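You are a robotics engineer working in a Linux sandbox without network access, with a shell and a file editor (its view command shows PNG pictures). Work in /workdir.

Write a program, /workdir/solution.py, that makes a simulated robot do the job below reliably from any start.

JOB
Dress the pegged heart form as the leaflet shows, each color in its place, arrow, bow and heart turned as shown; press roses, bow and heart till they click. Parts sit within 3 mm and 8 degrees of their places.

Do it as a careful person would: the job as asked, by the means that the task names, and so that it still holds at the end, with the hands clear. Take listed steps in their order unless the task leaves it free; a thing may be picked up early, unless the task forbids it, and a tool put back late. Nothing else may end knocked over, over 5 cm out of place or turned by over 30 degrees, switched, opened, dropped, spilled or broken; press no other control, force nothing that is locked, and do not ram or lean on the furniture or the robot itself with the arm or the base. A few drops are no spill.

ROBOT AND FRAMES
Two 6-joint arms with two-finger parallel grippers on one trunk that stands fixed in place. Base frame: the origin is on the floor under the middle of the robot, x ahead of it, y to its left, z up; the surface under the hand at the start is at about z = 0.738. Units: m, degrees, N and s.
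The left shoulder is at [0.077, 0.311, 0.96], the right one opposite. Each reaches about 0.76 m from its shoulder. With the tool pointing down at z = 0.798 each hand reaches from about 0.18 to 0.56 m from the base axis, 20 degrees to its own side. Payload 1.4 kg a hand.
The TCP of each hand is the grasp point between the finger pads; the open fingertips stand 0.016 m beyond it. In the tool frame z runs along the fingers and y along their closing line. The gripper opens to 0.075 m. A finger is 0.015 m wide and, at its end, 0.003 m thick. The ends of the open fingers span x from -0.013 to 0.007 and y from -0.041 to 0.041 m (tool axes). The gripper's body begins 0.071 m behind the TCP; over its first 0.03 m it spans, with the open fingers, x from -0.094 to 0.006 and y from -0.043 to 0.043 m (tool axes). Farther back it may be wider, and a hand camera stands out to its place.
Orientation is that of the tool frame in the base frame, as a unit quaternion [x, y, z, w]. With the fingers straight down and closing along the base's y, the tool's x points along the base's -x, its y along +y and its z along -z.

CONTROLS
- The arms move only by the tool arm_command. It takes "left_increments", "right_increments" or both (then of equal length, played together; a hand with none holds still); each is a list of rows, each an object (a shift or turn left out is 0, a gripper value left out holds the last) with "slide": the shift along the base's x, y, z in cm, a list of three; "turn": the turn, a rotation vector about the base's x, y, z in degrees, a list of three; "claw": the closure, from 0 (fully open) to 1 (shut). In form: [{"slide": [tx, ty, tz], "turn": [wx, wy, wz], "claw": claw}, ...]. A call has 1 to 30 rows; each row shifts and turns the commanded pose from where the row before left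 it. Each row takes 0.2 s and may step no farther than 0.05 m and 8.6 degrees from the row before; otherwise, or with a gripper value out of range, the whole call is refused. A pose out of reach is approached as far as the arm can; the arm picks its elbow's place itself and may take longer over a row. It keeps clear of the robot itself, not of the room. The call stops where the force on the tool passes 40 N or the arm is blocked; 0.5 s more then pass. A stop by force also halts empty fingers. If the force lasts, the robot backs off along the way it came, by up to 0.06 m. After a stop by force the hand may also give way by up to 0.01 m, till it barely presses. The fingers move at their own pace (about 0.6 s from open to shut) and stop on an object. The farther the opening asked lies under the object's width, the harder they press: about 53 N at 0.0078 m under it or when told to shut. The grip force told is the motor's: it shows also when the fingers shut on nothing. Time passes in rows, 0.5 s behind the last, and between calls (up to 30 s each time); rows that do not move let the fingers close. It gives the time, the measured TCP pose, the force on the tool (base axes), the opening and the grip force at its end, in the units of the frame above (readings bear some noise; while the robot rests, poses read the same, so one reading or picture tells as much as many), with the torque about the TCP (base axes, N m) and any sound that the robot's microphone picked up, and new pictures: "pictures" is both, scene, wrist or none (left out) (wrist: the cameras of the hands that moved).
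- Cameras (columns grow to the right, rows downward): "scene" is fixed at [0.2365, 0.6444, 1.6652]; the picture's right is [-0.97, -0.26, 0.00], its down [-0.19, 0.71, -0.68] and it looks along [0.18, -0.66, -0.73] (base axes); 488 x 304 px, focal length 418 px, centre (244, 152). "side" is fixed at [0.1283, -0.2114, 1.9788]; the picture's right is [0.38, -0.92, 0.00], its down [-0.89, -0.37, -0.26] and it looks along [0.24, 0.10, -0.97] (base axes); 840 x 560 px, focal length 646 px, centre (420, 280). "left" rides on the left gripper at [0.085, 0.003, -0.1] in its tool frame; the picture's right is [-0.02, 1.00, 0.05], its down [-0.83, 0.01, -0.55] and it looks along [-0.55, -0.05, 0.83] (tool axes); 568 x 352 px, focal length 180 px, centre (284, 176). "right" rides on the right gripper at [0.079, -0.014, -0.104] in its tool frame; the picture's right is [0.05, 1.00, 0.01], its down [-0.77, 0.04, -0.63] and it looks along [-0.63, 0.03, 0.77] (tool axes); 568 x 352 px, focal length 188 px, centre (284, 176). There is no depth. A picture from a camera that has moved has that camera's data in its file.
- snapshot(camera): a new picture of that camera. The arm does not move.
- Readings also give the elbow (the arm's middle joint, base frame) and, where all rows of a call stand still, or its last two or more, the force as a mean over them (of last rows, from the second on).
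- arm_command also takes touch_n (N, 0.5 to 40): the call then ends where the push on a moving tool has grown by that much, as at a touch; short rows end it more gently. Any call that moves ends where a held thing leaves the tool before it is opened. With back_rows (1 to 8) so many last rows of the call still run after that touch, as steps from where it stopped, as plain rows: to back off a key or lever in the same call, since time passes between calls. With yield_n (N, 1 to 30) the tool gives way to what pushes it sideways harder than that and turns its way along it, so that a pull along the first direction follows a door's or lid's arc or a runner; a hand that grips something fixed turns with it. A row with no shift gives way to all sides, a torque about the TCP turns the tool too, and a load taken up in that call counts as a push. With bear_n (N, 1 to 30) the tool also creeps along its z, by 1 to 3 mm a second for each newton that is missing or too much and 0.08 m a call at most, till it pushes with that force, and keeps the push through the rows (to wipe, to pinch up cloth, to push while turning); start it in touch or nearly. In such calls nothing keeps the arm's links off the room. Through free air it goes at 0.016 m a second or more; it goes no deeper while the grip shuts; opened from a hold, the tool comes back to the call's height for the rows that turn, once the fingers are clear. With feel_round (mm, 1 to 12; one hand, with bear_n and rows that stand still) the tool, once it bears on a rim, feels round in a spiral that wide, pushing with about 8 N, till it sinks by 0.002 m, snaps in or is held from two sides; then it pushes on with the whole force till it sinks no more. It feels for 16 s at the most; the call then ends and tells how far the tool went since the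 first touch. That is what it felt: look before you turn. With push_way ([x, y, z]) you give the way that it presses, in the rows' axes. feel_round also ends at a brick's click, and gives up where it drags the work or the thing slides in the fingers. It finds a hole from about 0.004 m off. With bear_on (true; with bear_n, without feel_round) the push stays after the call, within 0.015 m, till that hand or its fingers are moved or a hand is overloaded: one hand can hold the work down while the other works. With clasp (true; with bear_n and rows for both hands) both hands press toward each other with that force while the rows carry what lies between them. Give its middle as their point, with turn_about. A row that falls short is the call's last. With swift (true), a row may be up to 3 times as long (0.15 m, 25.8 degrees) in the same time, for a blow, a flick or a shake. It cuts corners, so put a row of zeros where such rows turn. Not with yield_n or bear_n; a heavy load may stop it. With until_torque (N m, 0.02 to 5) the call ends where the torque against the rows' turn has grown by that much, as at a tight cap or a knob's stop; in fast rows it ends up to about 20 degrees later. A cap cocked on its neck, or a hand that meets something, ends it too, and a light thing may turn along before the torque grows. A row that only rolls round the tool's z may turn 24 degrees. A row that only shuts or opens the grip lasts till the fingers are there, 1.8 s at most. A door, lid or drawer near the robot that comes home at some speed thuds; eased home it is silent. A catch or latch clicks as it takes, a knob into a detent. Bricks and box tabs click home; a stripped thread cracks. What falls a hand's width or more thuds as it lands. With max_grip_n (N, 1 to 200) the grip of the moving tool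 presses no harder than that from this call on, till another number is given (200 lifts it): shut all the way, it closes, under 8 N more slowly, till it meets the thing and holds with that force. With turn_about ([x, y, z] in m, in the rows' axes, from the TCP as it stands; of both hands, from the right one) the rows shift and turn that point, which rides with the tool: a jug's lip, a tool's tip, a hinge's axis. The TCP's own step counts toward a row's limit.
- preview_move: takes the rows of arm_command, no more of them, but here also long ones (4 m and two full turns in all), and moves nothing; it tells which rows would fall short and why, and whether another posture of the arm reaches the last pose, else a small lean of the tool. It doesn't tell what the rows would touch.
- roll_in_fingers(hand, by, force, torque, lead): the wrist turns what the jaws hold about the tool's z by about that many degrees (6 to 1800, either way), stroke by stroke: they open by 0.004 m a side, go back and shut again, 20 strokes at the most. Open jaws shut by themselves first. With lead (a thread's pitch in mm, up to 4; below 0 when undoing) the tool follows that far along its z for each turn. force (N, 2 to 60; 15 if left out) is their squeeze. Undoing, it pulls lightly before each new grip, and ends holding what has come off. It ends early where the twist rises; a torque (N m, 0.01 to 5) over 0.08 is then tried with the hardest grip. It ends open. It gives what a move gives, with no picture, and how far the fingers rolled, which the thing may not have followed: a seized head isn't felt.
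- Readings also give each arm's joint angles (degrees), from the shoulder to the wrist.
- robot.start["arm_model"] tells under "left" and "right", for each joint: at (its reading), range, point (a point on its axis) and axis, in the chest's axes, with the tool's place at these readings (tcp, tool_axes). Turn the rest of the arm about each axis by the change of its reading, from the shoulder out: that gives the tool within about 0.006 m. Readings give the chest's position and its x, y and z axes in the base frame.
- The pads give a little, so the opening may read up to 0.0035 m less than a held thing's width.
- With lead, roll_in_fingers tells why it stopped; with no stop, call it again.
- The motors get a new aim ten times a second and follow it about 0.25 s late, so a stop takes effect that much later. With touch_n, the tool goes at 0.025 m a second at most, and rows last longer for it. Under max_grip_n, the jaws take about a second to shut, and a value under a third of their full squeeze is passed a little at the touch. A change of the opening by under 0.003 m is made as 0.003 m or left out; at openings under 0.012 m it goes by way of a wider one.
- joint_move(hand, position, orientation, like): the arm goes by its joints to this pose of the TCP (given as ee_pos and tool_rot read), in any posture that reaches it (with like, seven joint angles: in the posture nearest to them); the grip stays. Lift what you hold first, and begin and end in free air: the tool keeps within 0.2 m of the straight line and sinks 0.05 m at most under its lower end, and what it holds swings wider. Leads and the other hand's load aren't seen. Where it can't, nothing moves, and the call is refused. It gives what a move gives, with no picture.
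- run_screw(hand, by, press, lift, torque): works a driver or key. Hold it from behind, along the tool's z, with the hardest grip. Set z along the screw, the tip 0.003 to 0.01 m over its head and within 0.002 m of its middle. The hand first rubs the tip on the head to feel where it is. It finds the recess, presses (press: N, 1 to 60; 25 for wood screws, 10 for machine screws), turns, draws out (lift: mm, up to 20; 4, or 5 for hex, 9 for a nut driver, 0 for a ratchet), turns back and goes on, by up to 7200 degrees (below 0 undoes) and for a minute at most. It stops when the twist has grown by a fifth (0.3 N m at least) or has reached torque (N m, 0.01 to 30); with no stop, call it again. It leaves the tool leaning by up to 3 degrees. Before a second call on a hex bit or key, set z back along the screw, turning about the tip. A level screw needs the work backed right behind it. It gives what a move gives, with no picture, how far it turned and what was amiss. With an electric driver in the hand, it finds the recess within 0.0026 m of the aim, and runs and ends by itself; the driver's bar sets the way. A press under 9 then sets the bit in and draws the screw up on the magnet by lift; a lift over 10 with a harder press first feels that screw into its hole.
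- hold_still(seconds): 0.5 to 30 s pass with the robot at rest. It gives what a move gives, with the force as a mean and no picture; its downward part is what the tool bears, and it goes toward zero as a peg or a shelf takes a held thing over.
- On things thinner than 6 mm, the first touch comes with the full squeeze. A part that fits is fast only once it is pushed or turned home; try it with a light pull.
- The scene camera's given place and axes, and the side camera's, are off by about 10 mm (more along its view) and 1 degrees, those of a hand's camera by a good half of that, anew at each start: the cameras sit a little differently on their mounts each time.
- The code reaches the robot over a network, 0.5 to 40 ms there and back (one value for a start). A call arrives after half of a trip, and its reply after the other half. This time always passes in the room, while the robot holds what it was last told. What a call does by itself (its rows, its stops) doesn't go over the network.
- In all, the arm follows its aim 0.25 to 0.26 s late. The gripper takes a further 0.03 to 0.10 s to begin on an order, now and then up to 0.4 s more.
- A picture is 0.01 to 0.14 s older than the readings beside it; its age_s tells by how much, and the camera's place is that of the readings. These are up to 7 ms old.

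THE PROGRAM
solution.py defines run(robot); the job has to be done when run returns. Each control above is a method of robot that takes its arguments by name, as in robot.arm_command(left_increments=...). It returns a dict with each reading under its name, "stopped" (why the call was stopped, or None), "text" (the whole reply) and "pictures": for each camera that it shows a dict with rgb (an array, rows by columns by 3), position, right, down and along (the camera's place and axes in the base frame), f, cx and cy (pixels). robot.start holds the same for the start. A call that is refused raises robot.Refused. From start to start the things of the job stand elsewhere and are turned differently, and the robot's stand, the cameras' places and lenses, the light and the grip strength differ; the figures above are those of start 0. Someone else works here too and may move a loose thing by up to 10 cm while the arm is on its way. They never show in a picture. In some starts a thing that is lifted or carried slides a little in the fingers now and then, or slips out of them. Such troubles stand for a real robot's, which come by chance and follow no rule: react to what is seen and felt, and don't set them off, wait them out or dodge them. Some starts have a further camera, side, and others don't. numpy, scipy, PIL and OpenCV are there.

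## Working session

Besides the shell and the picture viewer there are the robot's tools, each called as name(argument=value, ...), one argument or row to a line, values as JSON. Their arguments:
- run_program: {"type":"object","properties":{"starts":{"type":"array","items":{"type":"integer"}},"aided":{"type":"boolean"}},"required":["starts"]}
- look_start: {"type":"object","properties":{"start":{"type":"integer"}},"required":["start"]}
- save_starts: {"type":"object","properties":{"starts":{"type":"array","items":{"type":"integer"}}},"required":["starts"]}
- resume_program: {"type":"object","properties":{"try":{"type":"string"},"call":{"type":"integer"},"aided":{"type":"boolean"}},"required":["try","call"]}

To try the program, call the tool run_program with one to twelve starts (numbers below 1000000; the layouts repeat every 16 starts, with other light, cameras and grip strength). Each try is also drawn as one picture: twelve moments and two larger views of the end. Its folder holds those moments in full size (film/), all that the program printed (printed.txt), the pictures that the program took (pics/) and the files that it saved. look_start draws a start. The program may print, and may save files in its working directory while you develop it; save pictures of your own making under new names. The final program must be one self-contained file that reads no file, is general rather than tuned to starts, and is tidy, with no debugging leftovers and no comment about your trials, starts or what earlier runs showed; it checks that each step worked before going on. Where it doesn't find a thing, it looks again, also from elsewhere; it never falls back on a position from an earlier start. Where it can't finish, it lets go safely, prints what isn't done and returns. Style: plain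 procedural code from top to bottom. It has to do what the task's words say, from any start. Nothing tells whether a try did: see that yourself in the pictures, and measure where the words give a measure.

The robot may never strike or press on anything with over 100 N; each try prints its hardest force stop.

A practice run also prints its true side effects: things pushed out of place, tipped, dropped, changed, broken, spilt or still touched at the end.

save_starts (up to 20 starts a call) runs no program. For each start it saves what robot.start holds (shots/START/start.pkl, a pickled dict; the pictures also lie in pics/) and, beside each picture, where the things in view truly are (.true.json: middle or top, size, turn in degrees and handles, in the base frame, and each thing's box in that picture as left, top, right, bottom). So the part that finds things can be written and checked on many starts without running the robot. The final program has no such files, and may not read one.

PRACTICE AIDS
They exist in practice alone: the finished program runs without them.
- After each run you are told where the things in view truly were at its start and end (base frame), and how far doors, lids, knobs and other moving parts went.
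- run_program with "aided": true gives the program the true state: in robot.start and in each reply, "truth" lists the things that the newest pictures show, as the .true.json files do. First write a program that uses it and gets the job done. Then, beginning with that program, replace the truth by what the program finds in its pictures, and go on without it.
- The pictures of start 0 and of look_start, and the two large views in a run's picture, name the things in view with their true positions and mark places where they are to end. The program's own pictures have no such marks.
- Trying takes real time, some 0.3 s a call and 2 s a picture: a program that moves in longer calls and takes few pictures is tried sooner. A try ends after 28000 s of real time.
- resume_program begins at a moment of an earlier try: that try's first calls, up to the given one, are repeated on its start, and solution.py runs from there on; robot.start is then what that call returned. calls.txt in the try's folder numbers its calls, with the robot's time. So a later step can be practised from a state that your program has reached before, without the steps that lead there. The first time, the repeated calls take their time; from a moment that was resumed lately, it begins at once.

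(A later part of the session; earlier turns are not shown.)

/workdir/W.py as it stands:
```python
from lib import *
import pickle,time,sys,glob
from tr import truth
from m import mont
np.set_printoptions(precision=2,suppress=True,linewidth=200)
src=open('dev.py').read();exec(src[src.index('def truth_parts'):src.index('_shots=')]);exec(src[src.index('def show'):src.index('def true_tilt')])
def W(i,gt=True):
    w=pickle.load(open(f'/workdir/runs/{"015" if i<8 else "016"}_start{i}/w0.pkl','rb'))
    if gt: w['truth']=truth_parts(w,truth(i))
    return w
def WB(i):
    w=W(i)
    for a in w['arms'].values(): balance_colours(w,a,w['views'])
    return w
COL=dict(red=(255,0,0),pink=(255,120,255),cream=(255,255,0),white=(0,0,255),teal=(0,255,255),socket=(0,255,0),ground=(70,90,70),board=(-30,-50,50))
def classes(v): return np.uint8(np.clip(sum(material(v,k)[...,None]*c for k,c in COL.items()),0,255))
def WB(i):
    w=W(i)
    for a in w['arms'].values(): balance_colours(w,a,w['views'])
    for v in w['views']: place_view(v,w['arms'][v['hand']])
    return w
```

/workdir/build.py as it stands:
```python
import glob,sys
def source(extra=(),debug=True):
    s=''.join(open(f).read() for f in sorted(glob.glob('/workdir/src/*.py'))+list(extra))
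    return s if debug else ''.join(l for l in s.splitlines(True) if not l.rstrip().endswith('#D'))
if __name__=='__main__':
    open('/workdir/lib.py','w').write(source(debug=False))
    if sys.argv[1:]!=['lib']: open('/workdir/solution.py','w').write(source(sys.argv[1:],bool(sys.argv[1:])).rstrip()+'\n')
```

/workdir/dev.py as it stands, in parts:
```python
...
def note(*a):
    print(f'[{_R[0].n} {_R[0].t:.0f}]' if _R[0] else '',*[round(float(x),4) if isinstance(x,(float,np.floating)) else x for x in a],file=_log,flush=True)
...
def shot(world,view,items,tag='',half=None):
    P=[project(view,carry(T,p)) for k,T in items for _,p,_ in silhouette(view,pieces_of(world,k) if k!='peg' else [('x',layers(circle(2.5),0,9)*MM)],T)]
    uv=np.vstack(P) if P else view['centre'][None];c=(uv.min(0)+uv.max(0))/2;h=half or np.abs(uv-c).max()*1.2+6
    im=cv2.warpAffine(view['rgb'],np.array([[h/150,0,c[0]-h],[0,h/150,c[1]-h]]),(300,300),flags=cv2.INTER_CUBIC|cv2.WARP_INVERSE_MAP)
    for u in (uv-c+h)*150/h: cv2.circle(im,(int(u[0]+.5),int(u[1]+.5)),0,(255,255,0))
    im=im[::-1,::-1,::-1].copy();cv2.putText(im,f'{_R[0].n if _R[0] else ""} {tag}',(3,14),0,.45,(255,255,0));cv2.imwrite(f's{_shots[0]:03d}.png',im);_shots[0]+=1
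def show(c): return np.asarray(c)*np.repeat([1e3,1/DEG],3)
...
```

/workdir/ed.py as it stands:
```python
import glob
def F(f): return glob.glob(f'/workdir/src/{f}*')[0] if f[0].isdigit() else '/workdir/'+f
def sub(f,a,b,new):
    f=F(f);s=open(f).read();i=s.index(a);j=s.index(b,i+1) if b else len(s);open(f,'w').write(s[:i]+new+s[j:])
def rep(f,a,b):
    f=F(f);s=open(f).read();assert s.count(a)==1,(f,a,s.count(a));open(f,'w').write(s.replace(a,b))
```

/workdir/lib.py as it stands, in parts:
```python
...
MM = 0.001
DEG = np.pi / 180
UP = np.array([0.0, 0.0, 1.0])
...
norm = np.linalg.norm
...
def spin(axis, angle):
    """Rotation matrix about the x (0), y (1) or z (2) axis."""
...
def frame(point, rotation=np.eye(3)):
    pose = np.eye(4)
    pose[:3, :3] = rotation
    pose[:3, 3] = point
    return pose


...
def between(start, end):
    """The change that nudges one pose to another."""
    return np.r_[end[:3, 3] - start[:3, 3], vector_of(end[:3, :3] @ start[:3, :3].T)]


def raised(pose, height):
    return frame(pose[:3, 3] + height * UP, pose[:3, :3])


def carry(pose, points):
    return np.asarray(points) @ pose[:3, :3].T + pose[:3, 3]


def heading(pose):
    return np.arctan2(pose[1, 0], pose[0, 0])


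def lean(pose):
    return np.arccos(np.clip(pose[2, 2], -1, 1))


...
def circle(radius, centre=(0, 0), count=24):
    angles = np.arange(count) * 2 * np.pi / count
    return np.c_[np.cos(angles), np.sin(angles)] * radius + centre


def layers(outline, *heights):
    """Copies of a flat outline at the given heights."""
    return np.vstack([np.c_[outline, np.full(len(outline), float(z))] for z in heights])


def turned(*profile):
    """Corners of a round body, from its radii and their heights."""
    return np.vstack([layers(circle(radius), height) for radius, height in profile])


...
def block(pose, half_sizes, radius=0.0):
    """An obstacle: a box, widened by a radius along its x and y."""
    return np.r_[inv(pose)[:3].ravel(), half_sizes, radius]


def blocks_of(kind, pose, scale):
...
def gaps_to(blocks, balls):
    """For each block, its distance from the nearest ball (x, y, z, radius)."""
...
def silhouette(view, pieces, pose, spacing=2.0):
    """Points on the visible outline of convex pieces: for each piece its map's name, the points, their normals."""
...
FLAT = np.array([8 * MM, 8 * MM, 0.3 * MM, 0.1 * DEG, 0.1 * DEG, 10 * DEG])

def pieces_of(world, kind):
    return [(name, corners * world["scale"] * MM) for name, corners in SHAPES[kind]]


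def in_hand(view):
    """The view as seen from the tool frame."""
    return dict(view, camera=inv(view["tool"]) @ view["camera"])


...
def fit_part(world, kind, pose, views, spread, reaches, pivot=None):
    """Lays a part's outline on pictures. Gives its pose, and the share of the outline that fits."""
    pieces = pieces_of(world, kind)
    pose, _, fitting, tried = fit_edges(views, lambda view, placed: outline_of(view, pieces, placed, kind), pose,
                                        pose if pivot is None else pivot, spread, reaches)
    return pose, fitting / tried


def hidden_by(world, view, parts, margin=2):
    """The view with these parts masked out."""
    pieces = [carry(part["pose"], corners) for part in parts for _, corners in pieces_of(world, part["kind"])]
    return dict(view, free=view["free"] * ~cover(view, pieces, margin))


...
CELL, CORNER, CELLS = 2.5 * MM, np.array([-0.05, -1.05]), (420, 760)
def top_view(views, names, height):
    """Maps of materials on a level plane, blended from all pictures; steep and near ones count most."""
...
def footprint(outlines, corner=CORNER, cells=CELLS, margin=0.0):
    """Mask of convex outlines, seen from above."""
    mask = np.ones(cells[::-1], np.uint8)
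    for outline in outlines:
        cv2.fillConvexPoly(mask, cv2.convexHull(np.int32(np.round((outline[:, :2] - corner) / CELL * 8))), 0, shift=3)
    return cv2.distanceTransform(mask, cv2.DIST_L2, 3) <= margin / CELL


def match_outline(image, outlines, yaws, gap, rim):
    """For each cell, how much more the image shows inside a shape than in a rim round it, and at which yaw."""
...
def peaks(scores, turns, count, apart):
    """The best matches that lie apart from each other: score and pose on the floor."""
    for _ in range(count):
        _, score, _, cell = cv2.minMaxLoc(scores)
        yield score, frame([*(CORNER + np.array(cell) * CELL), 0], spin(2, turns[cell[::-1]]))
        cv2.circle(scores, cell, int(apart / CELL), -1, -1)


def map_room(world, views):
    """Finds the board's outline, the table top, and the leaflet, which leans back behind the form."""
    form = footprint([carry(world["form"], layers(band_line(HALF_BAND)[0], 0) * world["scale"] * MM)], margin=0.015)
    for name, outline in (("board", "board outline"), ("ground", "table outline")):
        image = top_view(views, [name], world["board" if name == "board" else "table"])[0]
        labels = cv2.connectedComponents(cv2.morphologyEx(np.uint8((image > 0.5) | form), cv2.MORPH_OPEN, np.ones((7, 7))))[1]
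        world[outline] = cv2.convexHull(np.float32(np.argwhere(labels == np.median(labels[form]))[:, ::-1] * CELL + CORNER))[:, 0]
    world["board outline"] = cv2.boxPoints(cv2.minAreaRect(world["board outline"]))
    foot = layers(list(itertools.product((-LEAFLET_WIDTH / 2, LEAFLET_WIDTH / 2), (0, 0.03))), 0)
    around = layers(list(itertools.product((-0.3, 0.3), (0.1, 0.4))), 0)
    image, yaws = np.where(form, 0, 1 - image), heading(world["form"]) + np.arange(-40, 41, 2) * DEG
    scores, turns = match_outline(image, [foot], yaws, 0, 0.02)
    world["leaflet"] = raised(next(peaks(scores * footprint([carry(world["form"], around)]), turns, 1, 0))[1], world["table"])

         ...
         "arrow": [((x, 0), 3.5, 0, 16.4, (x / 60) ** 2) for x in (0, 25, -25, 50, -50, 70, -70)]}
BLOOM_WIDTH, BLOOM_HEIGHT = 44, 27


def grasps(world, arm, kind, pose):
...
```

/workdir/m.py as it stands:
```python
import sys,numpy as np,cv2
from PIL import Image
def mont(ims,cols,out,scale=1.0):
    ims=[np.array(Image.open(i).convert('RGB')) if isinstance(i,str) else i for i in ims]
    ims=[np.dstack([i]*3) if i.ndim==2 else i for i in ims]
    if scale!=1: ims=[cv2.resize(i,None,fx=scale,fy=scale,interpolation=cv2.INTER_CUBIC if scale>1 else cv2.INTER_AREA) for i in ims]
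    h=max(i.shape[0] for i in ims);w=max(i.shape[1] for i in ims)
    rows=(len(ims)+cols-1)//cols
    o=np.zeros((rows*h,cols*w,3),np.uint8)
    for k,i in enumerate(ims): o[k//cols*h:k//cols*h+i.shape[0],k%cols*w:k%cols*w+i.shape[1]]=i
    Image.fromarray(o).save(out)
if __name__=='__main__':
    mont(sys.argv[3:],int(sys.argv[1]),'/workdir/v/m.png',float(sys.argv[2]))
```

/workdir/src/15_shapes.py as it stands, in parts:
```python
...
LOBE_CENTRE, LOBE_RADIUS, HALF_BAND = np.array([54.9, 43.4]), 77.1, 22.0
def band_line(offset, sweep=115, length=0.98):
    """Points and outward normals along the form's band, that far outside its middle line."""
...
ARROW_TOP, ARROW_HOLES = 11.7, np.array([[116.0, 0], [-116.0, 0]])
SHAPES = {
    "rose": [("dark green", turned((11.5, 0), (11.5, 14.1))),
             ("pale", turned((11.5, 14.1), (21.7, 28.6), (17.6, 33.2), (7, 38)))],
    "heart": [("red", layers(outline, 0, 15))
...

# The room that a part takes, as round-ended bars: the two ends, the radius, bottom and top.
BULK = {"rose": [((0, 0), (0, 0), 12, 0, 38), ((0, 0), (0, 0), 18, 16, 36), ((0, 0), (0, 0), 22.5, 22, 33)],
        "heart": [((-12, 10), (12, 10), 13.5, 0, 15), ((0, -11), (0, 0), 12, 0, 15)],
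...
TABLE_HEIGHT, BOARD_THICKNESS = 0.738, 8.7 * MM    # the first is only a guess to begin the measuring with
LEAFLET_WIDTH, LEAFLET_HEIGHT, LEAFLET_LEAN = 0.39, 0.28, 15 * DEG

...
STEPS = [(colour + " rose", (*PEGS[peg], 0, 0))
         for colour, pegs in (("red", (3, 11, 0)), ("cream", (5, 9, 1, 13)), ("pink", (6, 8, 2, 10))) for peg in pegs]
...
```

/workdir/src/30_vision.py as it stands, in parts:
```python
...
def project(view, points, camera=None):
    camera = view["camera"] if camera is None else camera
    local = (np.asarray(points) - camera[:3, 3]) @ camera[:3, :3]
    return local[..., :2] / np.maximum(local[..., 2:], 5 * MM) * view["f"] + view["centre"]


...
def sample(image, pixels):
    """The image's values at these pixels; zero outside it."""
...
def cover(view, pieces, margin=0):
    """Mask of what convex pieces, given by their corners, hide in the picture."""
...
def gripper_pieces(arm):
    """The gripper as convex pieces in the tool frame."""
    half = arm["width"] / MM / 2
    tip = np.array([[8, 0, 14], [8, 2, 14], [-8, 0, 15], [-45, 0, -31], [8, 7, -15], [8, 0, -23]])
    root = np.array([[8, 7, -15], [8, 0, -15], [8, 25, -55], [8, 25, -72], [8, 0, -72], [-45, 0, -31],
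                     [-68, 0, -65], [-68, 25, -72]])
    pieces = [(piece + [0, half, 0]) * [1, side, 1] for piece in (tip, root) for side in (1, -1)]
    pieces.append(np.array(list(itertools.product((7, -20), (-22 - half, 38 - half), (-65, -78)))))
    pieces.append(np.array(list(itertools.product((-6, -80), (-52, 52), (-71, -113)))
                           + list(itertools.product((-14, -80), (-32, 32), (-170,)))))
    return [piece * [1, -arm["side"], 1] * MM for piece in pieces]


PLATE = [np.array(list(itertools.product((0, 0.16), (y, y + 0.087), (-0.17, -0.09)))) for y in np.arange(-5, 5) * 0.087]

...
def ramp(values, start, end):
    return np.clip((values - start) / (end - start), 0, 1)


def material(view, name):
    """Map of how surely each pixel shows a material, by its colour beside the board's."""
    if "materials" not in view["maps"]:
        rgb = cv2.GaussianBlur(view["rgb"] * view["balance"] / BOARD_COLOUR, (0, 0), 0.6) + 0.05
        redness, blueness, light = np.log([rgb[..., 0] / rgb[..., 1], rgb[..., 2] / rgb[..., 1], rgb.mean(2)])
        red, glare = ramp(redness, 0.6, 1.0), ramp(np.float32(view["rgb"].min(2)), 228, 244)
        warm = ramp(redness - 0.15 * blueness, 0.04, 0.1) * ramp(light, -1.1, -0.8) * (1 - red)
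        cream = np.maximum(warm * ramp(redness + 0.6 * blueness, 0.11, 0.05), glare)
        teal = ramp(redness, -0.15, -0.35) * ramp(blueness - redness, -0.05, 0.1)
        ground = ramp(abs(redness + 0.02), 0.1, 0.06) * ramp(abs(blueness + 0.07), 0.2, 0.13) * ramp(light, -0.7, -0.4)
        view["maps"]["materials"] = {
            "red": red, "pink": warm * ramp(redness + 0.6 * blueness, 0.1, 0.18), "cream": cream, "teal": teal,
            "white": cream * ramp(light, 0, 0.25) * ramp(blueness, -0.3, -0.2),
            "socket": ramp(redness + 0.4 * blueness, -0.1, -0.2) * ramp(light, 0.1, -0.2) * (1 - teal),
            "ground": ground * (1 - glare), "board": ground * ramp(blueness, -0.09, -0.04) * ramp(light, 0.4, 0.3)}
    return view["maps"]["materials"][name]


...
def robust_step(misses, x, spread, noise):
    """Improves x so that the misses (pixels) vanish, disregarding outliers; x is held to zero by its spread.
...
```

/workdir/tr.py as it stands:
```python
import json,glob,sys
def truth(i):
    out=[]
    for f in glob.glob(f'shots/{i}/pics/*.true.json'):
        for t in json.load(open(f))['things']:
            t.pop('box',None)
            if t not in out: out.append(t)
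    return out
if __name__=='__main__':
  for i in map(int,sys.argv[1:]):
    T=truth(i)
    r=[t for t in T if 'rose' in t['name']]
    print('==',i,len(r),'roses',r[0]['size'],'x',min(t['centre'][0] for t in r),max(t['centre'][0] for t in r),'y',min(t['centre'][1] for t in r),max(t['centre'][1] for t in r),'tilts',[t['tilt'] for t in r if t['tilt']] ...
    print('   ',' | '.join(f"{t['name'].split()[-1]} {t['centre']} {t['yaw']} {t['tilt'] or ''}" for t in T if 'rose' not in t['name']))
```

View /workdir/v/m.png

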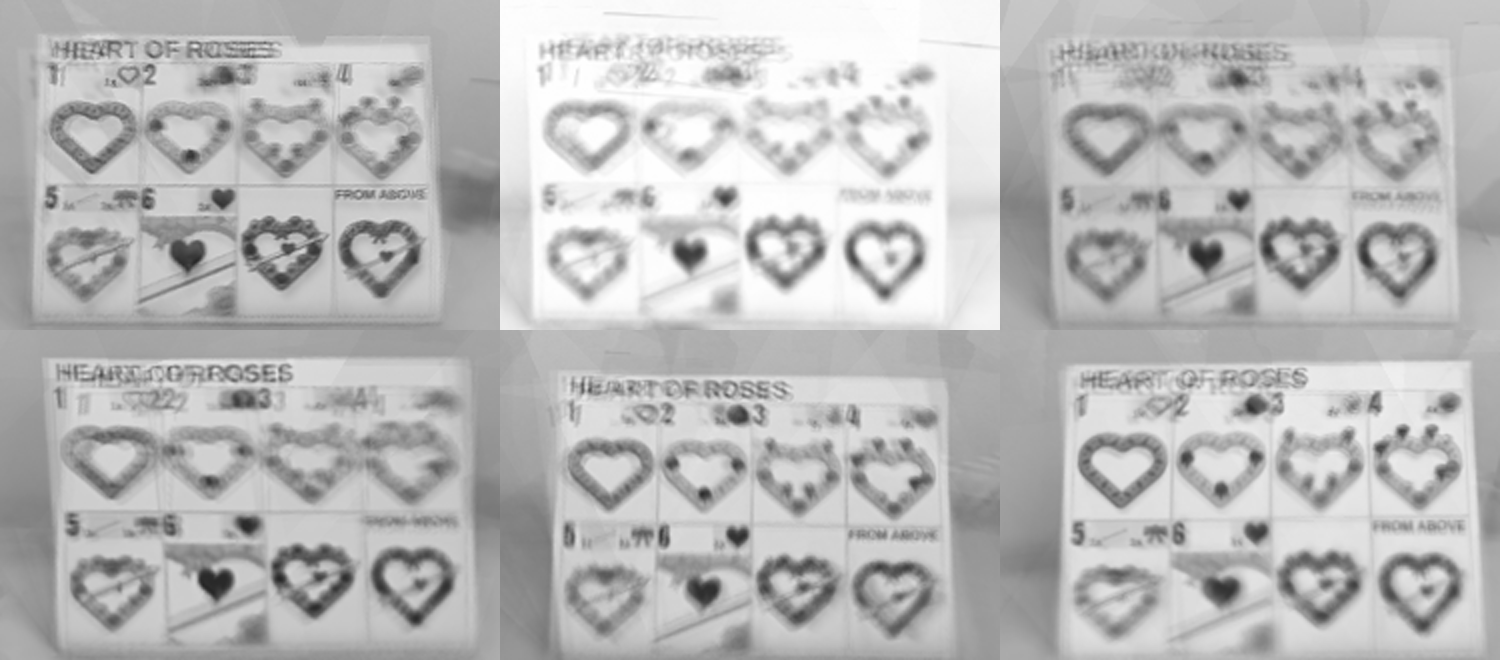

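```bash
cd /workdir && python3 - <<'E'
from ed import *
rep('15','0.39, 0.28, 15 * DEG','0.4, 0.3, 25 * DEG')
rep('30','ramp(np.float32(view["rgb"].min(2)), 228, 244)','ramp((view["rgb"] + np.float32([0, 35, 35])).min(2), 245, 252)')
sub('55','def map_room(',None,'''def form_footprint(world, margin):
    return footprint([carry(world["form"], layers(band_line(HALF_BAND)[0], 0) * world["scale"] * MM)], margin=margin)


def region_round_form(world, image):
    """The convex outline of the area that a map shows round the form."""
    area, form = cv2.morphologyEx(np.uint8(image > 0.5), cv2.MORPH_OPEN, np.ones((5, 5))), form_footprint(world, 0)
    labels = cv2.connectedComponents(cv2.dilate(area | form, np.ones((15, 15))))[1]
    cells = np.argwhere(area * (labels == labels[form][0]))[:, ::-1]
    return cv2.convexHull(np.float32(cells * CELL + CORNER))[:, 0]


def map_room(world, views):
    """Finds the outlines of board and table, and the leaflet, which leans back behind the form."""
    board, ground = top_view(views, ["board"], world["board"])[0], top_view(views, ["ground"], world["table"])[0]
    world["board outline"] = cv2.boxPoints(cv2.minAreaRect(region_round_form(world, board)))
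    world["table outline"] = region_round_form(world, ground)
    foot, yaws = box((-LEAFLET_WIDTH / 2, LEAFLET_WIDTH / 2), (0, 0.03), (0,)), np.arange(-40, 41, 2) * DEG
    scores, turns = match_outline(np.where(form_footprint(world, 0.015), 0, 1 - ground), [foot],
                                  heading(world["form"]) + yaws, 0, 0.02)
    scores *= footprint([carry(world["form"], box((-0.3, 0.3), (0.1, 0.4), (0,)))])
    world["leaflet"] = raised(next(peaks(scores, turns, 1, 0))[1], world["table"])
    middle = world["leaflet"] @ frame([0, 0, 0], spin(0, -LEAFLET_LEAN)) @ frame([0, 0.1, LEAFLET_HEIGHT / 2])
    world["furniture"] = [block(middle, [LEAFLET_WIDTH / 2 + 0.015, 0.1, LEAFLET_HEIGHT / 2])]


def depth_in(outline, point):
    return cv2.pointPolygonTest(outline, (float(point[0]), float(point[1])), True)


def ground_height(world, point):
    if gaps_to(blocks_of("form", world["form"], world["scale"]), np.r_[point[:2], world["board"] + MM, 0][None]).min() < 0:
        return world["form"][2, 3]
    return world["board" if depth_in(world["board outline"], point) > 0 else "table"]


def resting(world, kind, point, yaw, tilt=0.0):
    """The pose of a part that lies on the ground with its middle, or a rose with its bloom, over a point."""
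    rotation = spin(2, yaw) @ spin(1, tilt)
    if kind != "rose":
        return frame([*point[:2], ground_height(world, point)], rotation)
    lowest = min((corners @ rotation[2]).min() for _, corners in pieces_of(world, kind))
    foot = point - rotation[:, 2] * BLOOM_HEIGHT * world["scale"] * MM
    return frame([*foot[:2], ground_height(world, point) - lowest], rotation)


def best_views(views, point, count):
    """The nearest pictures that show a point freely."""
    around = layers(circle(0.02, count=6), 0) + point
    views = [view for view in views if sample(view["free"], project(view, around)[:, None]).mean() > 0.8]
    return sorted(views, key=lambda view: norm(view["camera"][:3, 3] - point))[:count]


def settle_rose(world, name, point, views):
    """Tells from pictures how the rose near a point lies: upright, on its bloom, or on its side."""
    def tried(yaw, tilt, reach):
        pose, score = fit_colours(world, name, resting(world, "rose", point, yaw * DEG, tilt * DEG), views, reach)
        return score - ROSE_TILTS[tilt], yaw, tilt, pose
    ways = [tried(yaw, tilt, 0.012) for tilt in ROSE_TILTS for yaw in range(0, 360, 30 if tilt % 180 else 360)]
    _, yaw, tilt, pose = max(ways, key=lambda way: way[0])
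    point = carry(pose, UP * BLOOM_HEIGHT * world["scale"] * MM)
    score, _, _, pose = max((tried(yaw + turn, tilt, 0.005) for turn in (range(-20, 21, 5) if tilt % 180 else [0])),
                            key=lambda way: way[0])
    note("rose", [(t, round(max(w[0] for w in ways if w[2] == t), 2)) for t in ROSE_TILTS])  #D
    return pose, score


def candidates(world, views, name, count):
    """Poses at which the pictures show a loose part of this name, the surest first."""
    kind, size = name.split()[-1], world["scale"] * MM
    colour, height, step = {"arrow": ("white", 9, 2), "bow": ("teal", 8, 10), "heart": ("scarlet", 11, 10),
                            "rose": (name.split()[0], 22, 360)}[kind]
    image = top_view(views, [colour], world["board"] + height * size)[0]
    outlines = [layers(circle(18), 0) * size] if kind == "rose" else [corners for _, corners in pieces_of(world, kind)]
    scores, turns = match_outline(image, outlines, np.arange(0, 360, step) * DEG, 0.008 if kind == "rose" else 0.003, 0.01)
    taken = [carry(part["pose"], corners) for part in world["parts"] for _, corners in pieces_of(world, part["kind"])]
    taken.append(carry(world["leaflet"], box((-LEAFLET_WIDTH / 2, LEAFLET_WIDTH / 2), (0.005, 0.5), (0,))))
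    scores *= (footprint([world["table outline"]], margin=0.02) & footprint([world["board outline"]], margin=0.3)
               & ~footprint(taken, margin=0.005))
    for score, pose in peaks(scores, turns, count + 3, 0.034):
        if score < 0.25:
            return
        pose = resting(world, kind, pose[:3, 3], heading(pose))
        seen = best_views(views, pose[:3, 3] + UP * height * size, 6)
        if kind == "rose":
            pose, share = settle_rose(world, name, pose[:3, 3], seen)
        else:
            pose, share = max((fit_part(world, kind, pose @ frame([0, 0, 0], spin(2, turn * DEG)), seen, LYING[kind],
                                        (6, 4, 2, 1.5)) for turn in ((0, 180) if kind == "arrow" else (-15, 0, 15))),
                              key=lambda fit: fit[1])
            edge = share  #D
            share = fit_colours(world, name, pose, seen, 0.003)[1]
        note("found", name, pose[:3, 3] * 100, round(heading(pose) / DEG), round(lean(pose) / DEG), score, share, kind != "rose" and edge)  #D
        if share > 0.2:
            yield pose


def find_parts(world, views):
    """Finds all parts that are not on the form yet."""
    world["parts"] = [part for part in world["parts"] if "place" in part]
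    for name in ("arrow", "bow", "heart", "red rose", "pink rose", "cream rose"):
        count = sum(step[0] == name for step in STEPS) - sum(part["name"] == name for part in world["parts"])
        world["parts"] += [dict(name=name, kind=name.split()[-1], pose=pose)
                           for pose in itertools.islice(candidates(world, views, name, count), count)]
''')
rep('10','''def turned(''','''def box(xs, ys, zs):
    return np.array(list(itertools.product(xs, ys, zs)), float)


def turned(''')
rep('30','''PLATE = [np.array(list(itertools.product((0, 0.16), (y, y + 0.087), (-0.17, -0.09)))) for''','''PLATE = [box((0, 0.16), (y, y + 0.087), (-0.17, -0.09)) for''')
sub('30','''    pieces.append(np.array(list(''','''    return [piece * [1, -arm''','''    pieces.append(box((7, -20), (-22 - half, 38 - half), (-65, -78)))
    pieces.append(np.vstack([box((-6, -80), (-52, 52), (-71, -113)), box((-14, -80), (-32, 32), (-170,))]))
''')
rep('30','''            "white": cream''','''            "scarlet": red * ramp(light - 0.5 * redness, -1.45, -1.15),
            "white": cream''')
rep('60','''BLOOM_WIDTH, BLOOM_HEIGHT = 44, 27
''','')
rep('15','''SHAPES = {''','''BLOOM_WIDTH, BLOOM_HEIGHT = 44, 27
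ROSE_TILTS = {0: 0.0, 30: 0.12, 62: 0.04, 105: 0.12, 148: 0.08, 180: 0.0}    # how a rose may lie, and how unlikely that is
SHAPES = {''')
rep('50','''def pieces_of(''','''LYING = {"rose": FLAT, "heart": FLAT, "bow": FLAT, "arrow": FLAT + [0, 0, 4 * MM, 4 * DEG, 2 * DEG, 0]}


def pieces_of(''')
rep('50','''])


LYING''','''])
LYING''')
rep('50','''def hidden_by(''','''def overlay(world, view, name, pose, reach):
    """Slides a part's colours over a picture. Gives the best shift (pixels), its score, and the share that is in view."""
    kind, eye = name.split()[-1], view["camera"][:3, 3]
    colour = {"arrow": "cream", "bow": "teal", "heart": "red"}.get(name, name.split()[0])
    pieces = [("socket" if edge == "dark green" else colour, carry(pose, corners))
              for edge, corners in pieces_of(world, kind)]
    pixels = np.clip(project(view, np.vstack([corners for _, corners in pieces])), -100, 800)
    low, size = np.floor(pixels.min(0)), np.int32(np.ptp(pixels, axis=0)) + 2
    labels = np.zeros(size[::-1], np.uint8)
    for shown, corners in sorted(pieces, key=lambda piece: -norm(piece[1].mean(0) - eye)):
        hull = cv2.convexHull(np.int32(np.round(np.clip(project(view, corners) - low, -2000, 2000) * 8)))
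        cv2.fillConvexPoly(labels, hull, 1 + (shown == "socket"), shift=3)
    reach = int(np.ceil(reach * view["f"] / norm(pose[:3, 3] - eye)))
    window = np.dstack(np.meshgrid(*(np.arange(-reach, length + reach) for length in size))) + low
    free = sample(view["free"], window)
    scores = sum(cv2.matchTemplate((2 * sample(material(view, shown), window) - 1) * free,
                                   np.float32(labels == label) * label, cv2.TM_CCORR)
                 for label, shown in ((1, colour), (2, "socket")))
    seen = (labels * free[reach:-reach, reach:-reach]).sum()
    best = scores >= scores.max() - 0.02 * seen
    return np.argwhere(best).mean(0)[::-1] - reach, scores.max() / (seen + 1), seen / (labels.sum() + 1)


def fit_colours(world, name, pose, views, reach, ways=np.eye(3)[:2]):
    """Shifts a part along two ways till its colours lie on the pictures. Gives its pose and a score from -1 to 1."""
    middle = carry(pose, np.vstack([corners for _, corners in pieces_of(world, name.split()[-1])]).mean(0))
    matches = [(view, *overlay(world, view, name, pose, reach)) for view in views]
    matches = [match for match in matches if match[3] > 0.2]
    if not matches:
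        return pose, -1.0

    def misses(x):
        return np.concatenate([(project(view, middle + x @ ways) - project(view, middle) - shift) * max(score, 0.1)
                               for view, shift, score, _ in matches])
    change = robust_step(misses, np.zeros(2), np.full(2, 0.05), 1.0)[0]
    return (frame(pose[:3, 3] + change @ ways, pose[:3, :3]),
            np.average([match[2] for match in matches], weights=[match[3] for match in matches]))


def hidden_by(''')
rep('build.py',"write(source(debug=False))","write(source()+'\\nLOG=[]\\ndef note(*a): LOG.append([round(float(x),2) if isinstance(x,(float,np.floating)) else x for x in a])\\ndef shot(*a,**k): pass\\n')")
E
python3 build.py lib; cat > q8.py <<'E'
from W import *
for i in map(int,sys.argv[1:]):
    w=WB(i);t=time.time();map_room(w,w['views']);LOG.clear();find_parts(w,w['views']);t=time.time()-t
    E={}
    for p in w['parts']:
        q=min([q for q in w['truth'] if q['kind']==p['kind']],key=lambda q:norm(q['pose'][:3,3]-p['pose'][:3,3]));e=show(between(q['pose'],p['pose']))
        if p['kind']=='rose': E.setdefault('rose',[]).append([norm(e[:2]),abs(e[2]),abs(lean(p['pose'])-lean(q['pose']))/DEG])
        else: E[p['kind']]=np.round([norm(e[:2]),e[2],e[5]]).astype(int)
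    E['rose']=np.max(E['rose'],0).round()
    F=[l for l in LOG if l[0]=='found'];R=[sorted([x[1] for x in l[1]])[-2:] for l in LOG if l[0]=='rose']
    print(i,len(w['parts']),len(F),*[f'{k}{v}' for k,v in E.items()],'|',*[l[5:] for l in F if 'rose' not in l[1]],np.min([l[5:7] for l in F if 'rose' in l[1]],0),np.diff(R).min().round(2),np.round(sorted(cv2.minAreaRect(w['board outline']*100)[1]),1),round(t))
    for v in w['views']:v['maps']={}
    pickle.dump(dict(w,views=[]),open(f'worlds/{i}.pkl','wb'))
E
mkdir -p worlds; python3 q8.py $(seq 0 7) > o1 & python3 q8.py $(seq 8 15) > o2; wait; cat o1 o2
```

```text
0 14 14 arrow[2 1 0] bow[2 3 0] heart[7 0 1] rose[23. 10. 62.] | [0.75, 0.81, 0.62] [0.75, 0.72, 0.59] [0.83, 0.68, 0.65] [0.72 0.44] 0.03 [33.7 79.6] 10
1 14 14 arrow[ 8 -4  1] bow[2 3 0] heart[ 2 -1  1] rose[33. 11. 62.] | [0.82, 0.95, 0.82] [0.7, 0.75, 0.59] [0.85, 0.76, 0.61] [0.71 0.42] 0.01 [33.1 81.1] 10
2 14 14 arrow[2 0 0] bow[ 2  3 -1] heart[6 0 0] rose[29. 10. 62.] | [0.62, 0.38, 0.68] [0.74, 0.8, 0.66] [0.86, 0.74, 0.7] [0.62 0.43] 0.0 [34.7 80.2] 10
3 14 15 arrow[6 0 0] bow[1 2 0] heart[6 0 0] rose[894.  11.  62.] | [0.64, 0.78, 0.73] [0.74, 0.77, 0.64] [0.79, 0.51, 0.71] [ 0.56 -0.38] 0.02 [33.9 80. ] 10
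4 14 14 arrow[4 1 0] bow[ 5  2 -2] heart[8 0 0] rose[28. 10. 62.] | [0.78, 0.86, 0.78] [0.73, 0.57, 0.49] [0.82, 0.76, 0.7] [0.8 0.3] 0.03 [35.2 77.1] 9
5 13 17 arrow[ 2 -1  1] bow[2 1 1] heart[ 6  0 -1] rose[826.  10.  62.] | [0.62, 0.58, 0.7] [0.7, 0.68, 0.59] [0.82, 0.61, 0.57] [ 0.33 -0.25] 0.0 [34.1 80.5] 11
6 14 14 arrow[ 4 -2  1] bow[1 2 0] heart[7 0 1] rose[33. 11. 62.] | [0.74, 0.85, 0.68] [0.64, 0.6, 0.71] [0.83, 0.72, 0.54] [0.75 0.34] 0.01 [35.3 76.8] 10
7 14 16 arrow[ 2 -1  0] bow[1 0 0] heart[ 6  0 -2] rose[866.  11.  62.] | [0.81, 0.73, 0.74] [0.72, 0.8, 0.65] [0.81, 0.26, 0.42] [0.47 0.09] 0.02 [33.2 78.5] 11
8 14 14 arrow[3 1 1] bow[2 1 0] heart[ 4 -1  0] rose[29. 11. 62.] | [0.74, 0.86, 0.89] [0.59, 0.69, 0.54] [0.79, 0.75, 0.69] [0.77 0.32] 0.02 [35.8 81.1] 10
9 14 14 arrow[ 2 -1  0] bow[1 2 0] heart[6 0 0] rose[27. 10. 62.] | [0.73, 0.72, 0.69] [0.78, 0.76, 0.65] [0.84, 0.52, 0.69] [0.67 0.38] 0.01 [35.9 76.2] 10
10 14 14 arrow[ 1 -1  1] bow[1 2 0] heart[ 3 -1  1] rose[24. 11. 62.] | [0.68, 0.62, 0.51] [0.76, 0.75, 0.66] [0.82, 0.71, 0.7] [0.8  0.51] 0.0 [33.5 79.3] 9
11 14 14 arrow[ 2 -2  0] bow[1 1 0] heart[6 0 0] rose[22. 10. 62.] | [0.65, 0.68, 0.76] [0.68, 0.65, 0.71] [0.85, 0.67, 0.57] [0.75 0.46] 0.03 [34.4 79.2] 10
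12 14 14 arrow[ 4  1 -1] bow[1 3 0] heart[6 0 0] rose[820.  10.  62.] | [0.78, 0.79, 0.8] [0.76, 0.72, 0.69] [0.84, 0.61, 0.66] [0.42 0.22] 0.01 [34.1 76. ] 9
13 14 14 arrow[ 7 -3  1] bow[1 3 0] heart[ 6 -1  1] rose[476.  27. 118.] | [0.49, 0.27, 0.64] [0.77, 0.7, 0.71] [0.88, 0.53, 0.79] [0.49 0.22] 0.0 [33.9 77.4] 10
14 14 14 arrow[ 5 -2  0] bow[3 1 0] heart[3 1 0] rose[27. 11. 62.] | [0.78, 0.86, 0.61] [0.75, 0.76, 0.6] [0.86, 0.38, 0.46] [0.74 0.26] 0.01 [35.2 81.6] 10
15 14 14 arrow[ 1  0 -1] bow[1 2 0] heart[ 3  0 -1] rose[28. 10. 62.] | [0.75, 0.82, 0.74] [0.71, 0.63, 0.58] [0.84, 0.69, 0.61] [0.8  0.53] 0.03 [33.8 77.7] 10
```

```bash
cd /workdir && cat > q9.py <<'E'
from W import *
import lib
ims=[]
def crop(w,v,p,pose):
    P=np.vstack([project(v,carry(pose,q)) for _,q,_ in silhouette(v,pieces_of(w,p['kind']),pose,1.5)]);c=(P.min(0)+P.max(0))/2;h=np.abs(P-c).max()*1.4
    o=[]
    for im in(v['rgb'],classes(v)):
        im=cv2.warpAffine(im,np.array([[h/75,0,c[0]-h],[0,h/75,c[1]-h]]),(150,150),flags=cv2.INTER_CUBIC|cv2.WARP_INVERSE_MAP)
        for u in (P-c+h)*75/h: cv2.circle(im,(int(u[0]+.5),int(u[1]+.5)),0,(0,160,255))
        o.append(im[::-1,::-1])
    return np.vstack(o)
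if __name__=='__main__':
  for i in(13,3,5):
    w=WB(i)
    for p in sorted([p for p in w['truth'] if p['kind']=='rose'],key=lambda p:-lean(p['pose'])-.01*p['pose'][0,3])[:4]:
        for v in best_views(w['views'],p['pose'][:3,3],6)[::2]: ims.append(crop(w,v,p,p['pose']))
  mont(ims,12,'v/m.png')
E
python3 q9.py
```

```text
(no output)
```

View /workdir/v/m.png

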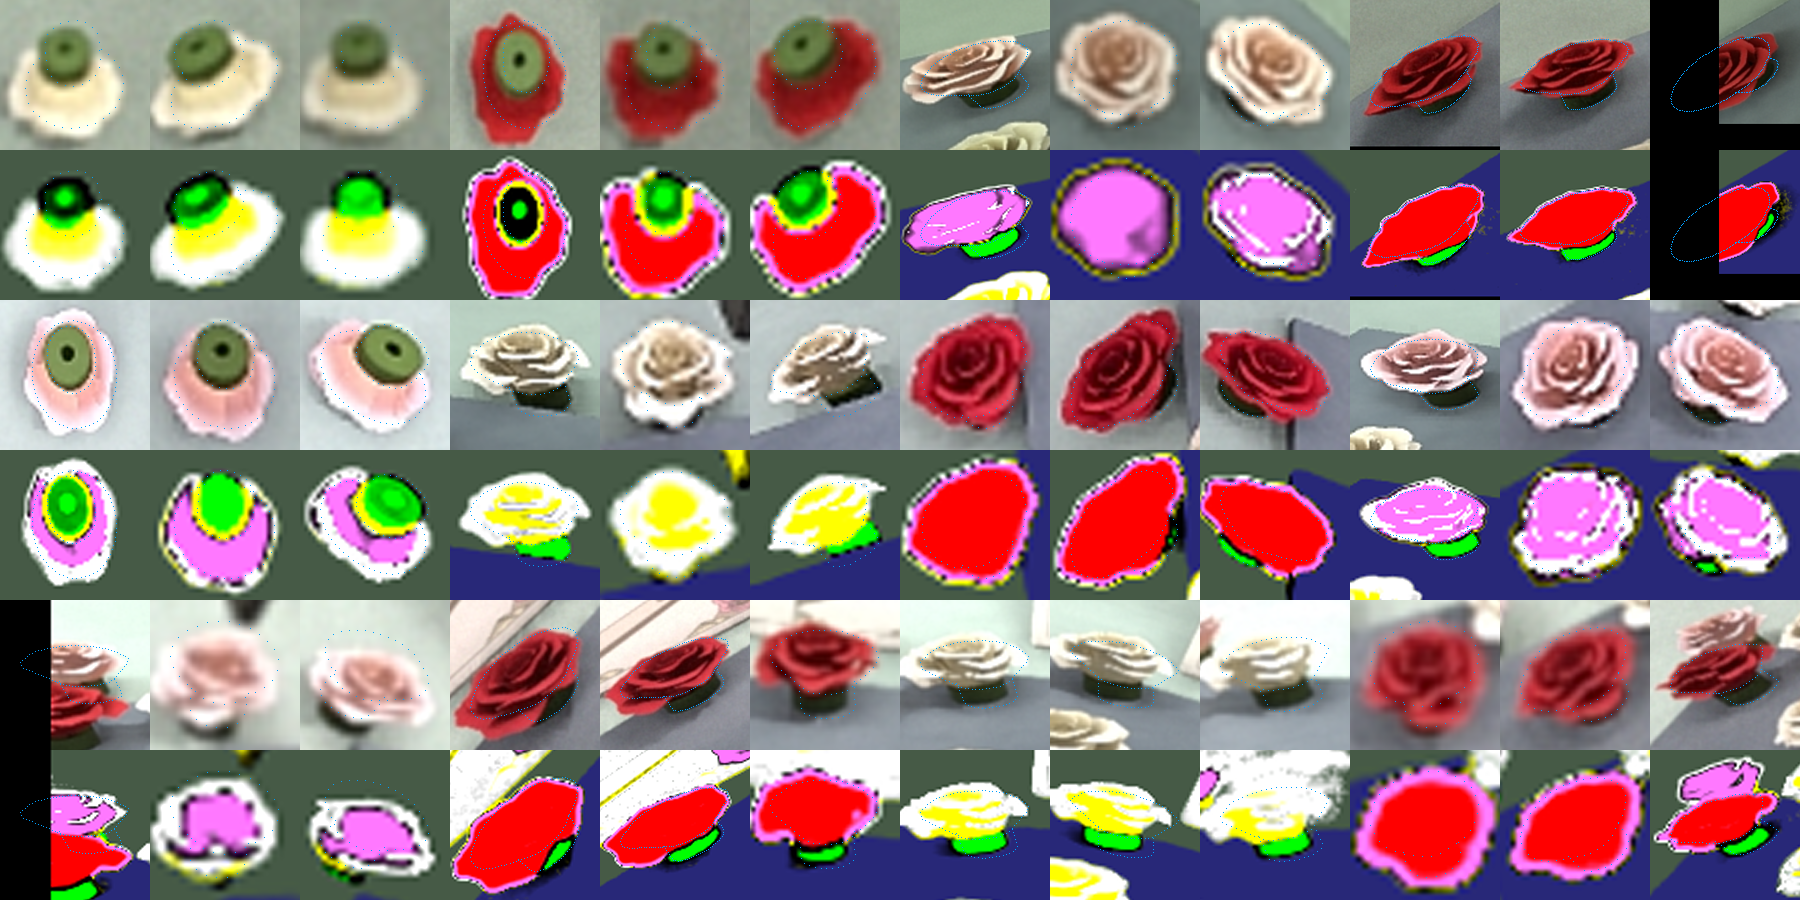

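```bash
cd /workdir && python3 - <<'E'
from ed import *
sub('30','''        red, glare = ramp''','''    return view["maps"]["materials"]''','''        hue, glare = redness + 0.6 * blueness, ramp((view["rgb"] + np.float32([0, 35, 35])).min(2), 245, 252)
        red, teal = ramp(redness, 0.6, 1.0), ramp(redness, -0.15, -0.35) * ramp(blueness - redness, -0.05, 0.1)
        warm = np.maximum(ramp(redness - 0.15 * blueness, 0.04, 0.1) * ramp(light, -1.1, -0.8), glare) * (1 - red)
        warm *= ramp(hue, -0.15, -0.08)
        pale = warm * np.maximum(ramp(hue, 0.11, 0.05), ramp(hue + 0.25 * light, 0.17, 0.25)).clip(0.4)
        ground = ramp(abs(redness + 0.02), 0.1, 0.06) * ramp(abs(blueness + 0.07), 0.2, 0.13) * ramp(light, -0.7, -0.4)
        view["maps"]["materials"] = {
            "red": red, "scarlet": red * ramp(light - 0.5 * redness, -1.45, -1.15), "teal": teal,
            "pale": pale, "pink": warm * ramp(hue, 0.06, 0.14), "white": pale * ramp(light, 0, 0.25),
            "socket": ramp(hue, -0.15, -0.25) * (1 - teal),
            "ground": ground * (1 - glare), "board": ground * ramp(blueness, -0.09, -0.04) * ramp(light, 0.4, 0.3)}
''')
sub('50','def overlay(','def hidden_by(','''def overlay(world, view, name, pose, reach):
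    """Slides a part's colours over a picture. Gives the best shift (pixels), the area that agrees there less that
    which doesn't, the area in view, and the whole area."""
    eye = view["camera"][:3, 3]
    pieces = [(1 + (edge == "dark green"), carry(pose, corners)) for edge, corners in pieces_of(world, name.split()[-1])]
    pixels = np.clip(project(view, np.vstack([corners for _, corners in pieces])), -100, 800)
    low, size = np.floor(pixels.min(0)), np.int32(np.ptp(pixels, axis=0)) + 2
    labels = np.zeros(size[::-1], np.uint8)
    for label, corners in sorted(pieces, key=lambda piece: -norm(piece[1].mean(0) - eye)):
        hull = cv2.convexHull(np.int32(np.round(np.clip(project(view, corners) - low, -2000, 2000) * 8)))
        cv2.fillConvexPoly(labels, hull, label, shift=3)
    way = middle_of(world, name, pose) - eye
    reach = int(np.ceil(reach * view["f"] / norm(way)))
    window = np.dstack(np.meshgrid(*(np.arange(-reach, length + reach) for length in size))) + low
    free = sample(view["free"], window)
    gains = sum(cv2.matchTemplate((2 * sample(material(view, shown), window) - 1) * free,
                                  np.float32(labels == label) * label, cv2.TM_CCORR)
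                for label, shown in ((1, MATERIALS[name]), (2, "socket")))
    areas = np.array([gains.max(), (labels * free[reach:-reach, reach:-reach]).sum(), labels.sum() + 1])
    shift = np.argwhere(gains >= areas[0] - 0.02 * areas[1]).mean(0)[::-1] - reach
    return shift, *(areas * (way @ view["camera"][:3, 2]) ** 3 / norm(way) / view["f"] ** 2)


def fit_colours(world, name, pose, views, reach, ways=np.eye(3)[:2]):
    """Shifts a part along two ways till its colours lie on the pictures.

    Gives its pose, how well they agree (from -1 to 1), and the mean area by which they do."""
    middle, matches = middle_of(world, name, pose), []
    for view in views:
        shift, gain, seen, whole = overlay(world, view, name, pose, reach)
        if seen > 0.2 * whole > 0:
            matches.append((view, project(view, middle) + shift, gain, seen))
    if not matches:
        return pose, -1.0, 0.0

    def misses(x):
        return np.concatenate([(project(view, middle + x @ ways) - pixel) * max(gain / seen, 0.1)
                               for view, pixel, gain, seen in matches])
    change = robust_step(misses, np.zeros(2), np.full(2, 0.05), 1.0)[0]
    gain, seen = np.mean([match[2:] for match in matches], 0)
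    return frame(pose[:3, 3] + change @ ways, pose[:3, :3]), gain / seen, gain


''')
rep('50','def in_hand(','''def middle_of(world, name, pose):
    return carry(pose, np.vstack([corners for _, corners in pieces_of(world, name.split()[-1])]).mean(0))


def in_hand(''')
rep('15','''
# The room that a part''','''MATERIALS = {"red rose": "red", "pink rose": "pale", "cream rose": "pale", "heart": "red", "bow": "teal", "arrow": "pale"}

# The room that a part''')
rep('15','turned((11.5, 14.1), (21.7, 28.6), (17.6, 33.2), (7, 38))','turned((11.5, 14.1), (22.5, 27), (17.6, 33), (7, 38))')
sub('55','def settle_rose(',None,'''def settle_rose(world, name, point, views):
    """Tells from pictures how the rose near a point lies: upright, on its bloom, or on its side."""
    def tried(point, yaw, tilt, reach):
        pose, _, gain = fit_colours(world, name, resting(world, "rose", point, yaw * DEG, tilt * DEG), views, reach)
        score = gain / (0.8 * BLOOM_WIDTH * size) ** 2 - ROSE_TILTS[tilt]
        return dict(score=score, yaw=yaw, tilt=tilt, pose=pose, point=carry(pose, UP * BLOOM_HEIGHT * size))

    def best(ways):
        return max(ways, key=lambda way: way["score"])
    size = world["scale"] * MM
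    rough = [best(tried(point, yaw, tilt, 0.015) for yaw in (range(0, 360, 45) if tilt % 180 else [0]))
             for tilt in ROSE_TILTS]
    fine = [best(tried(way["point"], way["yaw"] + turn, way["tilt"], 0.003)
                 for turn in (range(-24, 25, 8) if way["tilt"] % 180 else [0]))
            for way in rough if way["score"] > best(rough)["score"] - 0.15]
    note("rose", [(w["tilt"], round(w["score"], 2)) for w in rough + fine])  #D
    return best(fine)["pose"]


def candidates(world, views, name):
    """Poses at which the pictures show a loose part that looks like this one, the surest first."""
    kind, size = name.split()[-1], world["scale"] * MM
    if kind == "rose":
        images = [top_view(views, [MATERIALS[name], "socket"], world["board"] + height * size) for height in (6, 22)]
        images = [np.maximum(bloom, socket * ramp(cv2.blur(bloom, (15, 15)), 0.15, 0.35)) for bloom, socket in images]
        scores, turns = np.max([match_outline(image, [layers(circle(18), 0) * size], [0], 0.008, 0.01)
                                for image in images], 0)
    else:
        shown, step = {"arrow": ("white", 2), "bow": ("teal", 10), "heart": ("scarlet", 10)}[kind]
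        scores, turns = match_outline(top_view(views, [shown], world["board"] + 9 * size)[0],
                                      [corners for _, corners in pieces_of(world, kind)],
                                      np.arange(0, 180 if kind == "arrow" else 360, step) * DEG, 0.003, 0.01)
    taken = [carry(part["pose"], corners) for part in world["parts"] for _, corners in pieces_of(world, part["kind"])]
    taken.append(carry(world["leaflet"], box((-LEAFLET_WIDTH / 2, LEAFLET_WIDTH / 2), (0.005, 0.5), (0,))))
    scores *= (footprint([world["table outline"]], margin=0.01) & footprint([world["board outline"]], margin=0.3)
               & ~footprint(taken, margin=0.005))
    for score, pose in peaks(scores, turns, 12, 0.034):
        if score < 0.25:
            return
        pose = resting(world, kind, pose[:3, 3], heading(pose))
        seen = best_views(views, middle_of(world, name, pose), 6)
        if kind == "rose":
            pose = settle_rose(world, name, pose[:3, 3], seen)
        else:
            pose, _ = max((fit_part(world, kind, pose @ frame([0, 0, 0], spin(2, turn * DEG)), seen, LYING[kind],
                                    (6, 4, 2, 1.5)) for turn in ((0, 180) if kind == "arrow" else (-15, 0, 15))),
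                          key=lambda fit: fit[1])
        agreement = fit_colours(world, name, pose, seen, 0.003)[1]
        note("found", name, pose[:3, 3] * 100, round(heading(pose) / DEG), round(lean(pose) / DEG), score, agreement)  #D
        if agreement > 0.1:
            yield pose


def pinkness(world, views, pose):
    """The share of a pale bloom that is pink."""
    bloom = carry(pose, pieces_of(world, "rose")[1][1])
    masks = [(view, cover(view, [bloom]) * view["free"]) for view in best_views(views, bloom.mean(0), 5)]
    return np.median([(material(view, "pink") * mask).sum() / (1 + (material(view, "pale") * mask).sum())
                      for view, mask in masks])


def lacking(world, name):
    return sum(step[0] == name for step in STEPS) - sum(part["name"] == name for part in world["parts"])


def find_parts(world, views):
    """Finds all parts that are not on the form yet."""
    world["parts"] = [part for part in world["parts"] if "place" in part]
    for names in (["arrow"], ["bow"], ["heart"], ["red rose"], ["cream rose", "pink rose"]):
        poses = candidates(world, views, names[0])
        while any(lacking(world, name) for name in names) and (pose := next(poses, None)) is not None:
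            name = names[int(len(names) > 1 and pinkness(world, views, pose) > 0.3)]
            len(names) > 1 and note("pinkness", pinkness(world, views, pose))  #D
            if lacking(world, name):
                world["parts"].append(dict(name=name, kind=name.split()[-1], pose=pose))
''')
rep('q8.py',"R=[sorted([x[1] for x in l[1]])[-2:] for l in LOG if l[0]=='rose']","R=[sorted([x[1] for x in (l[1][6:] if len(l[1])>7 else l[1][:6])])[-2:] for l in LOG if l[0]=='rose'];K=sorted(l[1] for l in LOG if l[0]=='pinkness')")
rep('q8.py',"np.round(sorted(cv2.minAreaRect(w['board outline']*100)[1]),1)","K[3:5]")
E
python3 build.py lib;  python3 q8.py $(seq 0 7) > o1 & python3 q8.py $(seq 8 15) > o2; wait; cat o1 o2
```

```text
0 14 14 arrow[2 1 0] bow[2 3 0] heart[7 0 1] rose[22. 10. 62.] | [0.69, 0.82] [0.75, 0.72] [0.78, 0.68] [0.64 0.44] 0.06 [0.0, 0.93] 9
1 14 14 arrow[ 8 -4  1] bow[2 3 0] heart[ 2 -1  1] rose[45. 11. 62.] | [0.82, 0.95] [0.7, 0.75] [0.83, 0.76] [0.69 0.54] 0.01 [0.0, 0.99] 9
2 14 14 arrow[2 0 0] bow[ 2  3 -1] heart[6 0 0] rose[24. 10. 62.] | [0.56, 0.42] [0.74, 0.8] [0.83, 0.74] [0.62 0.44] 0.02 [0.0, 1.02] 9
3 14 14 arrow[6 0 0] bow[1 2 0] heart[6 0 0] rose[24. 11. 62.] | [0.63, 0.81] [0.74, 0.75] [0.78, 0.52] [0.76 0.49] 0.0 [0.0, 0.89] 9
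4 14 14 arrow[4 2 0] bow[ 5  2 -2] heart[8 0 0] rose[24. 10. 62.] | [0.78, 0.89] [0.72, 0.59] [0.78, 0.76] [0.78 0.29] 0.01 [0.18, 0.97] 8
5 14 14 arrow[ 2 -1  1] bow[2 1 1] heart[ 6  0 -1] rose[20. 11. 62.] | [0.58, 0.56] [0.7, 0.68] [0.82, 0.61] [0.52 0.33] 0.04 [0.0, 0.72] 9
6 14 14 arrow[ 4 -2  1] bow[1 1 0] heart[7 0 0] rose[33. 11. 62.] | [0.72, 0.82] [0.64, 0.68] [0.82, 0.71] [0.75 0.54] 0.01 [0.06, 0.95] 9
7 14 14 arrow[ 2 -1  0] bow[1 0 0] heart[ 6  0 -2] rose[27. 11. 62.] | [0.74, 0.77] [0.72, 0.8] [0.83, 0.3] [0.66 0.14] 0.02 [0.0, 1.0] 9
8 14 14 arrow[3 1 1] bow[2 1 0] heart[ 4 -1  0] rose[33. 11. 62.] | [0.74, 0.87] [0.59, 0.69] [0.76, 0.75] [0.7  0.27] 0.03 [0.0, 0.9] 9
9 14 14 arrow[3 0 0] bow[1 2 0] heart[6 0 0] rose[28. 10. 62.] | [0.68, 0.73] [0.78, 0.76] [0.82, 0.56] [0.67 0.51] 0.01 [0.0, 1.0] 9
10 14 14 arrow[ 1 -1  1] bow[1 2 0] heart[5 0 0] rose[22. 11. 62.] | [0.61, 0.62] [0.76, 0.72] [0.82, 0.72] [0.72 0.48] 0.01 [0.0, 1.03] 9
11 14 14 arrow[ 2 -2  0] bow[1 1 0] heart[6 0 1] rose[21. 10. 62.] | [0.65, 0.69] [0.68, 0.65] [0.84, 0.67] [0.8  0.47] 0.05 [0.0, 0.99] 9
12 14 14 arrow[ 4  1 -1] bow[1 3 0] heart[6 0 0] rose[24. 10. 62.] | [0.7, 0.8] [0.77, 0.72] [0.84, 0.62] [0.61 0.35] 0.03 [0.0, 0.84] 9
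13 14 14 arrow[ 7 -3  1] bow[1 3 0] heart[ 6 -1  1] rose[5. 1. 0.] | [0.46, 0.27] [0.77, 0.7] [0.86, 0.53] [0.66 0.49] 0.1 [0.0, 0.94] 9
14 14 14 arrow[ 5 -2  0] bow[2 1 0] heart[3 1 0] rose[24. 11. 62.] | [0.72, 0.87] [0.75, 0.71] [0.86, 0.42] [0.65 0.33] 0.0 [0.0, 0.85] 9
15 14 14 arrow[ 1  0 -1] bow[1 2 0] heart[ 3  0 -1] rose[28. 10. 62.] | [0.75, 0.81] [0.71, 0.63] [0.81, 0.69] [0.8  0.67] 0.01 [0.0, 1.02] 8
```

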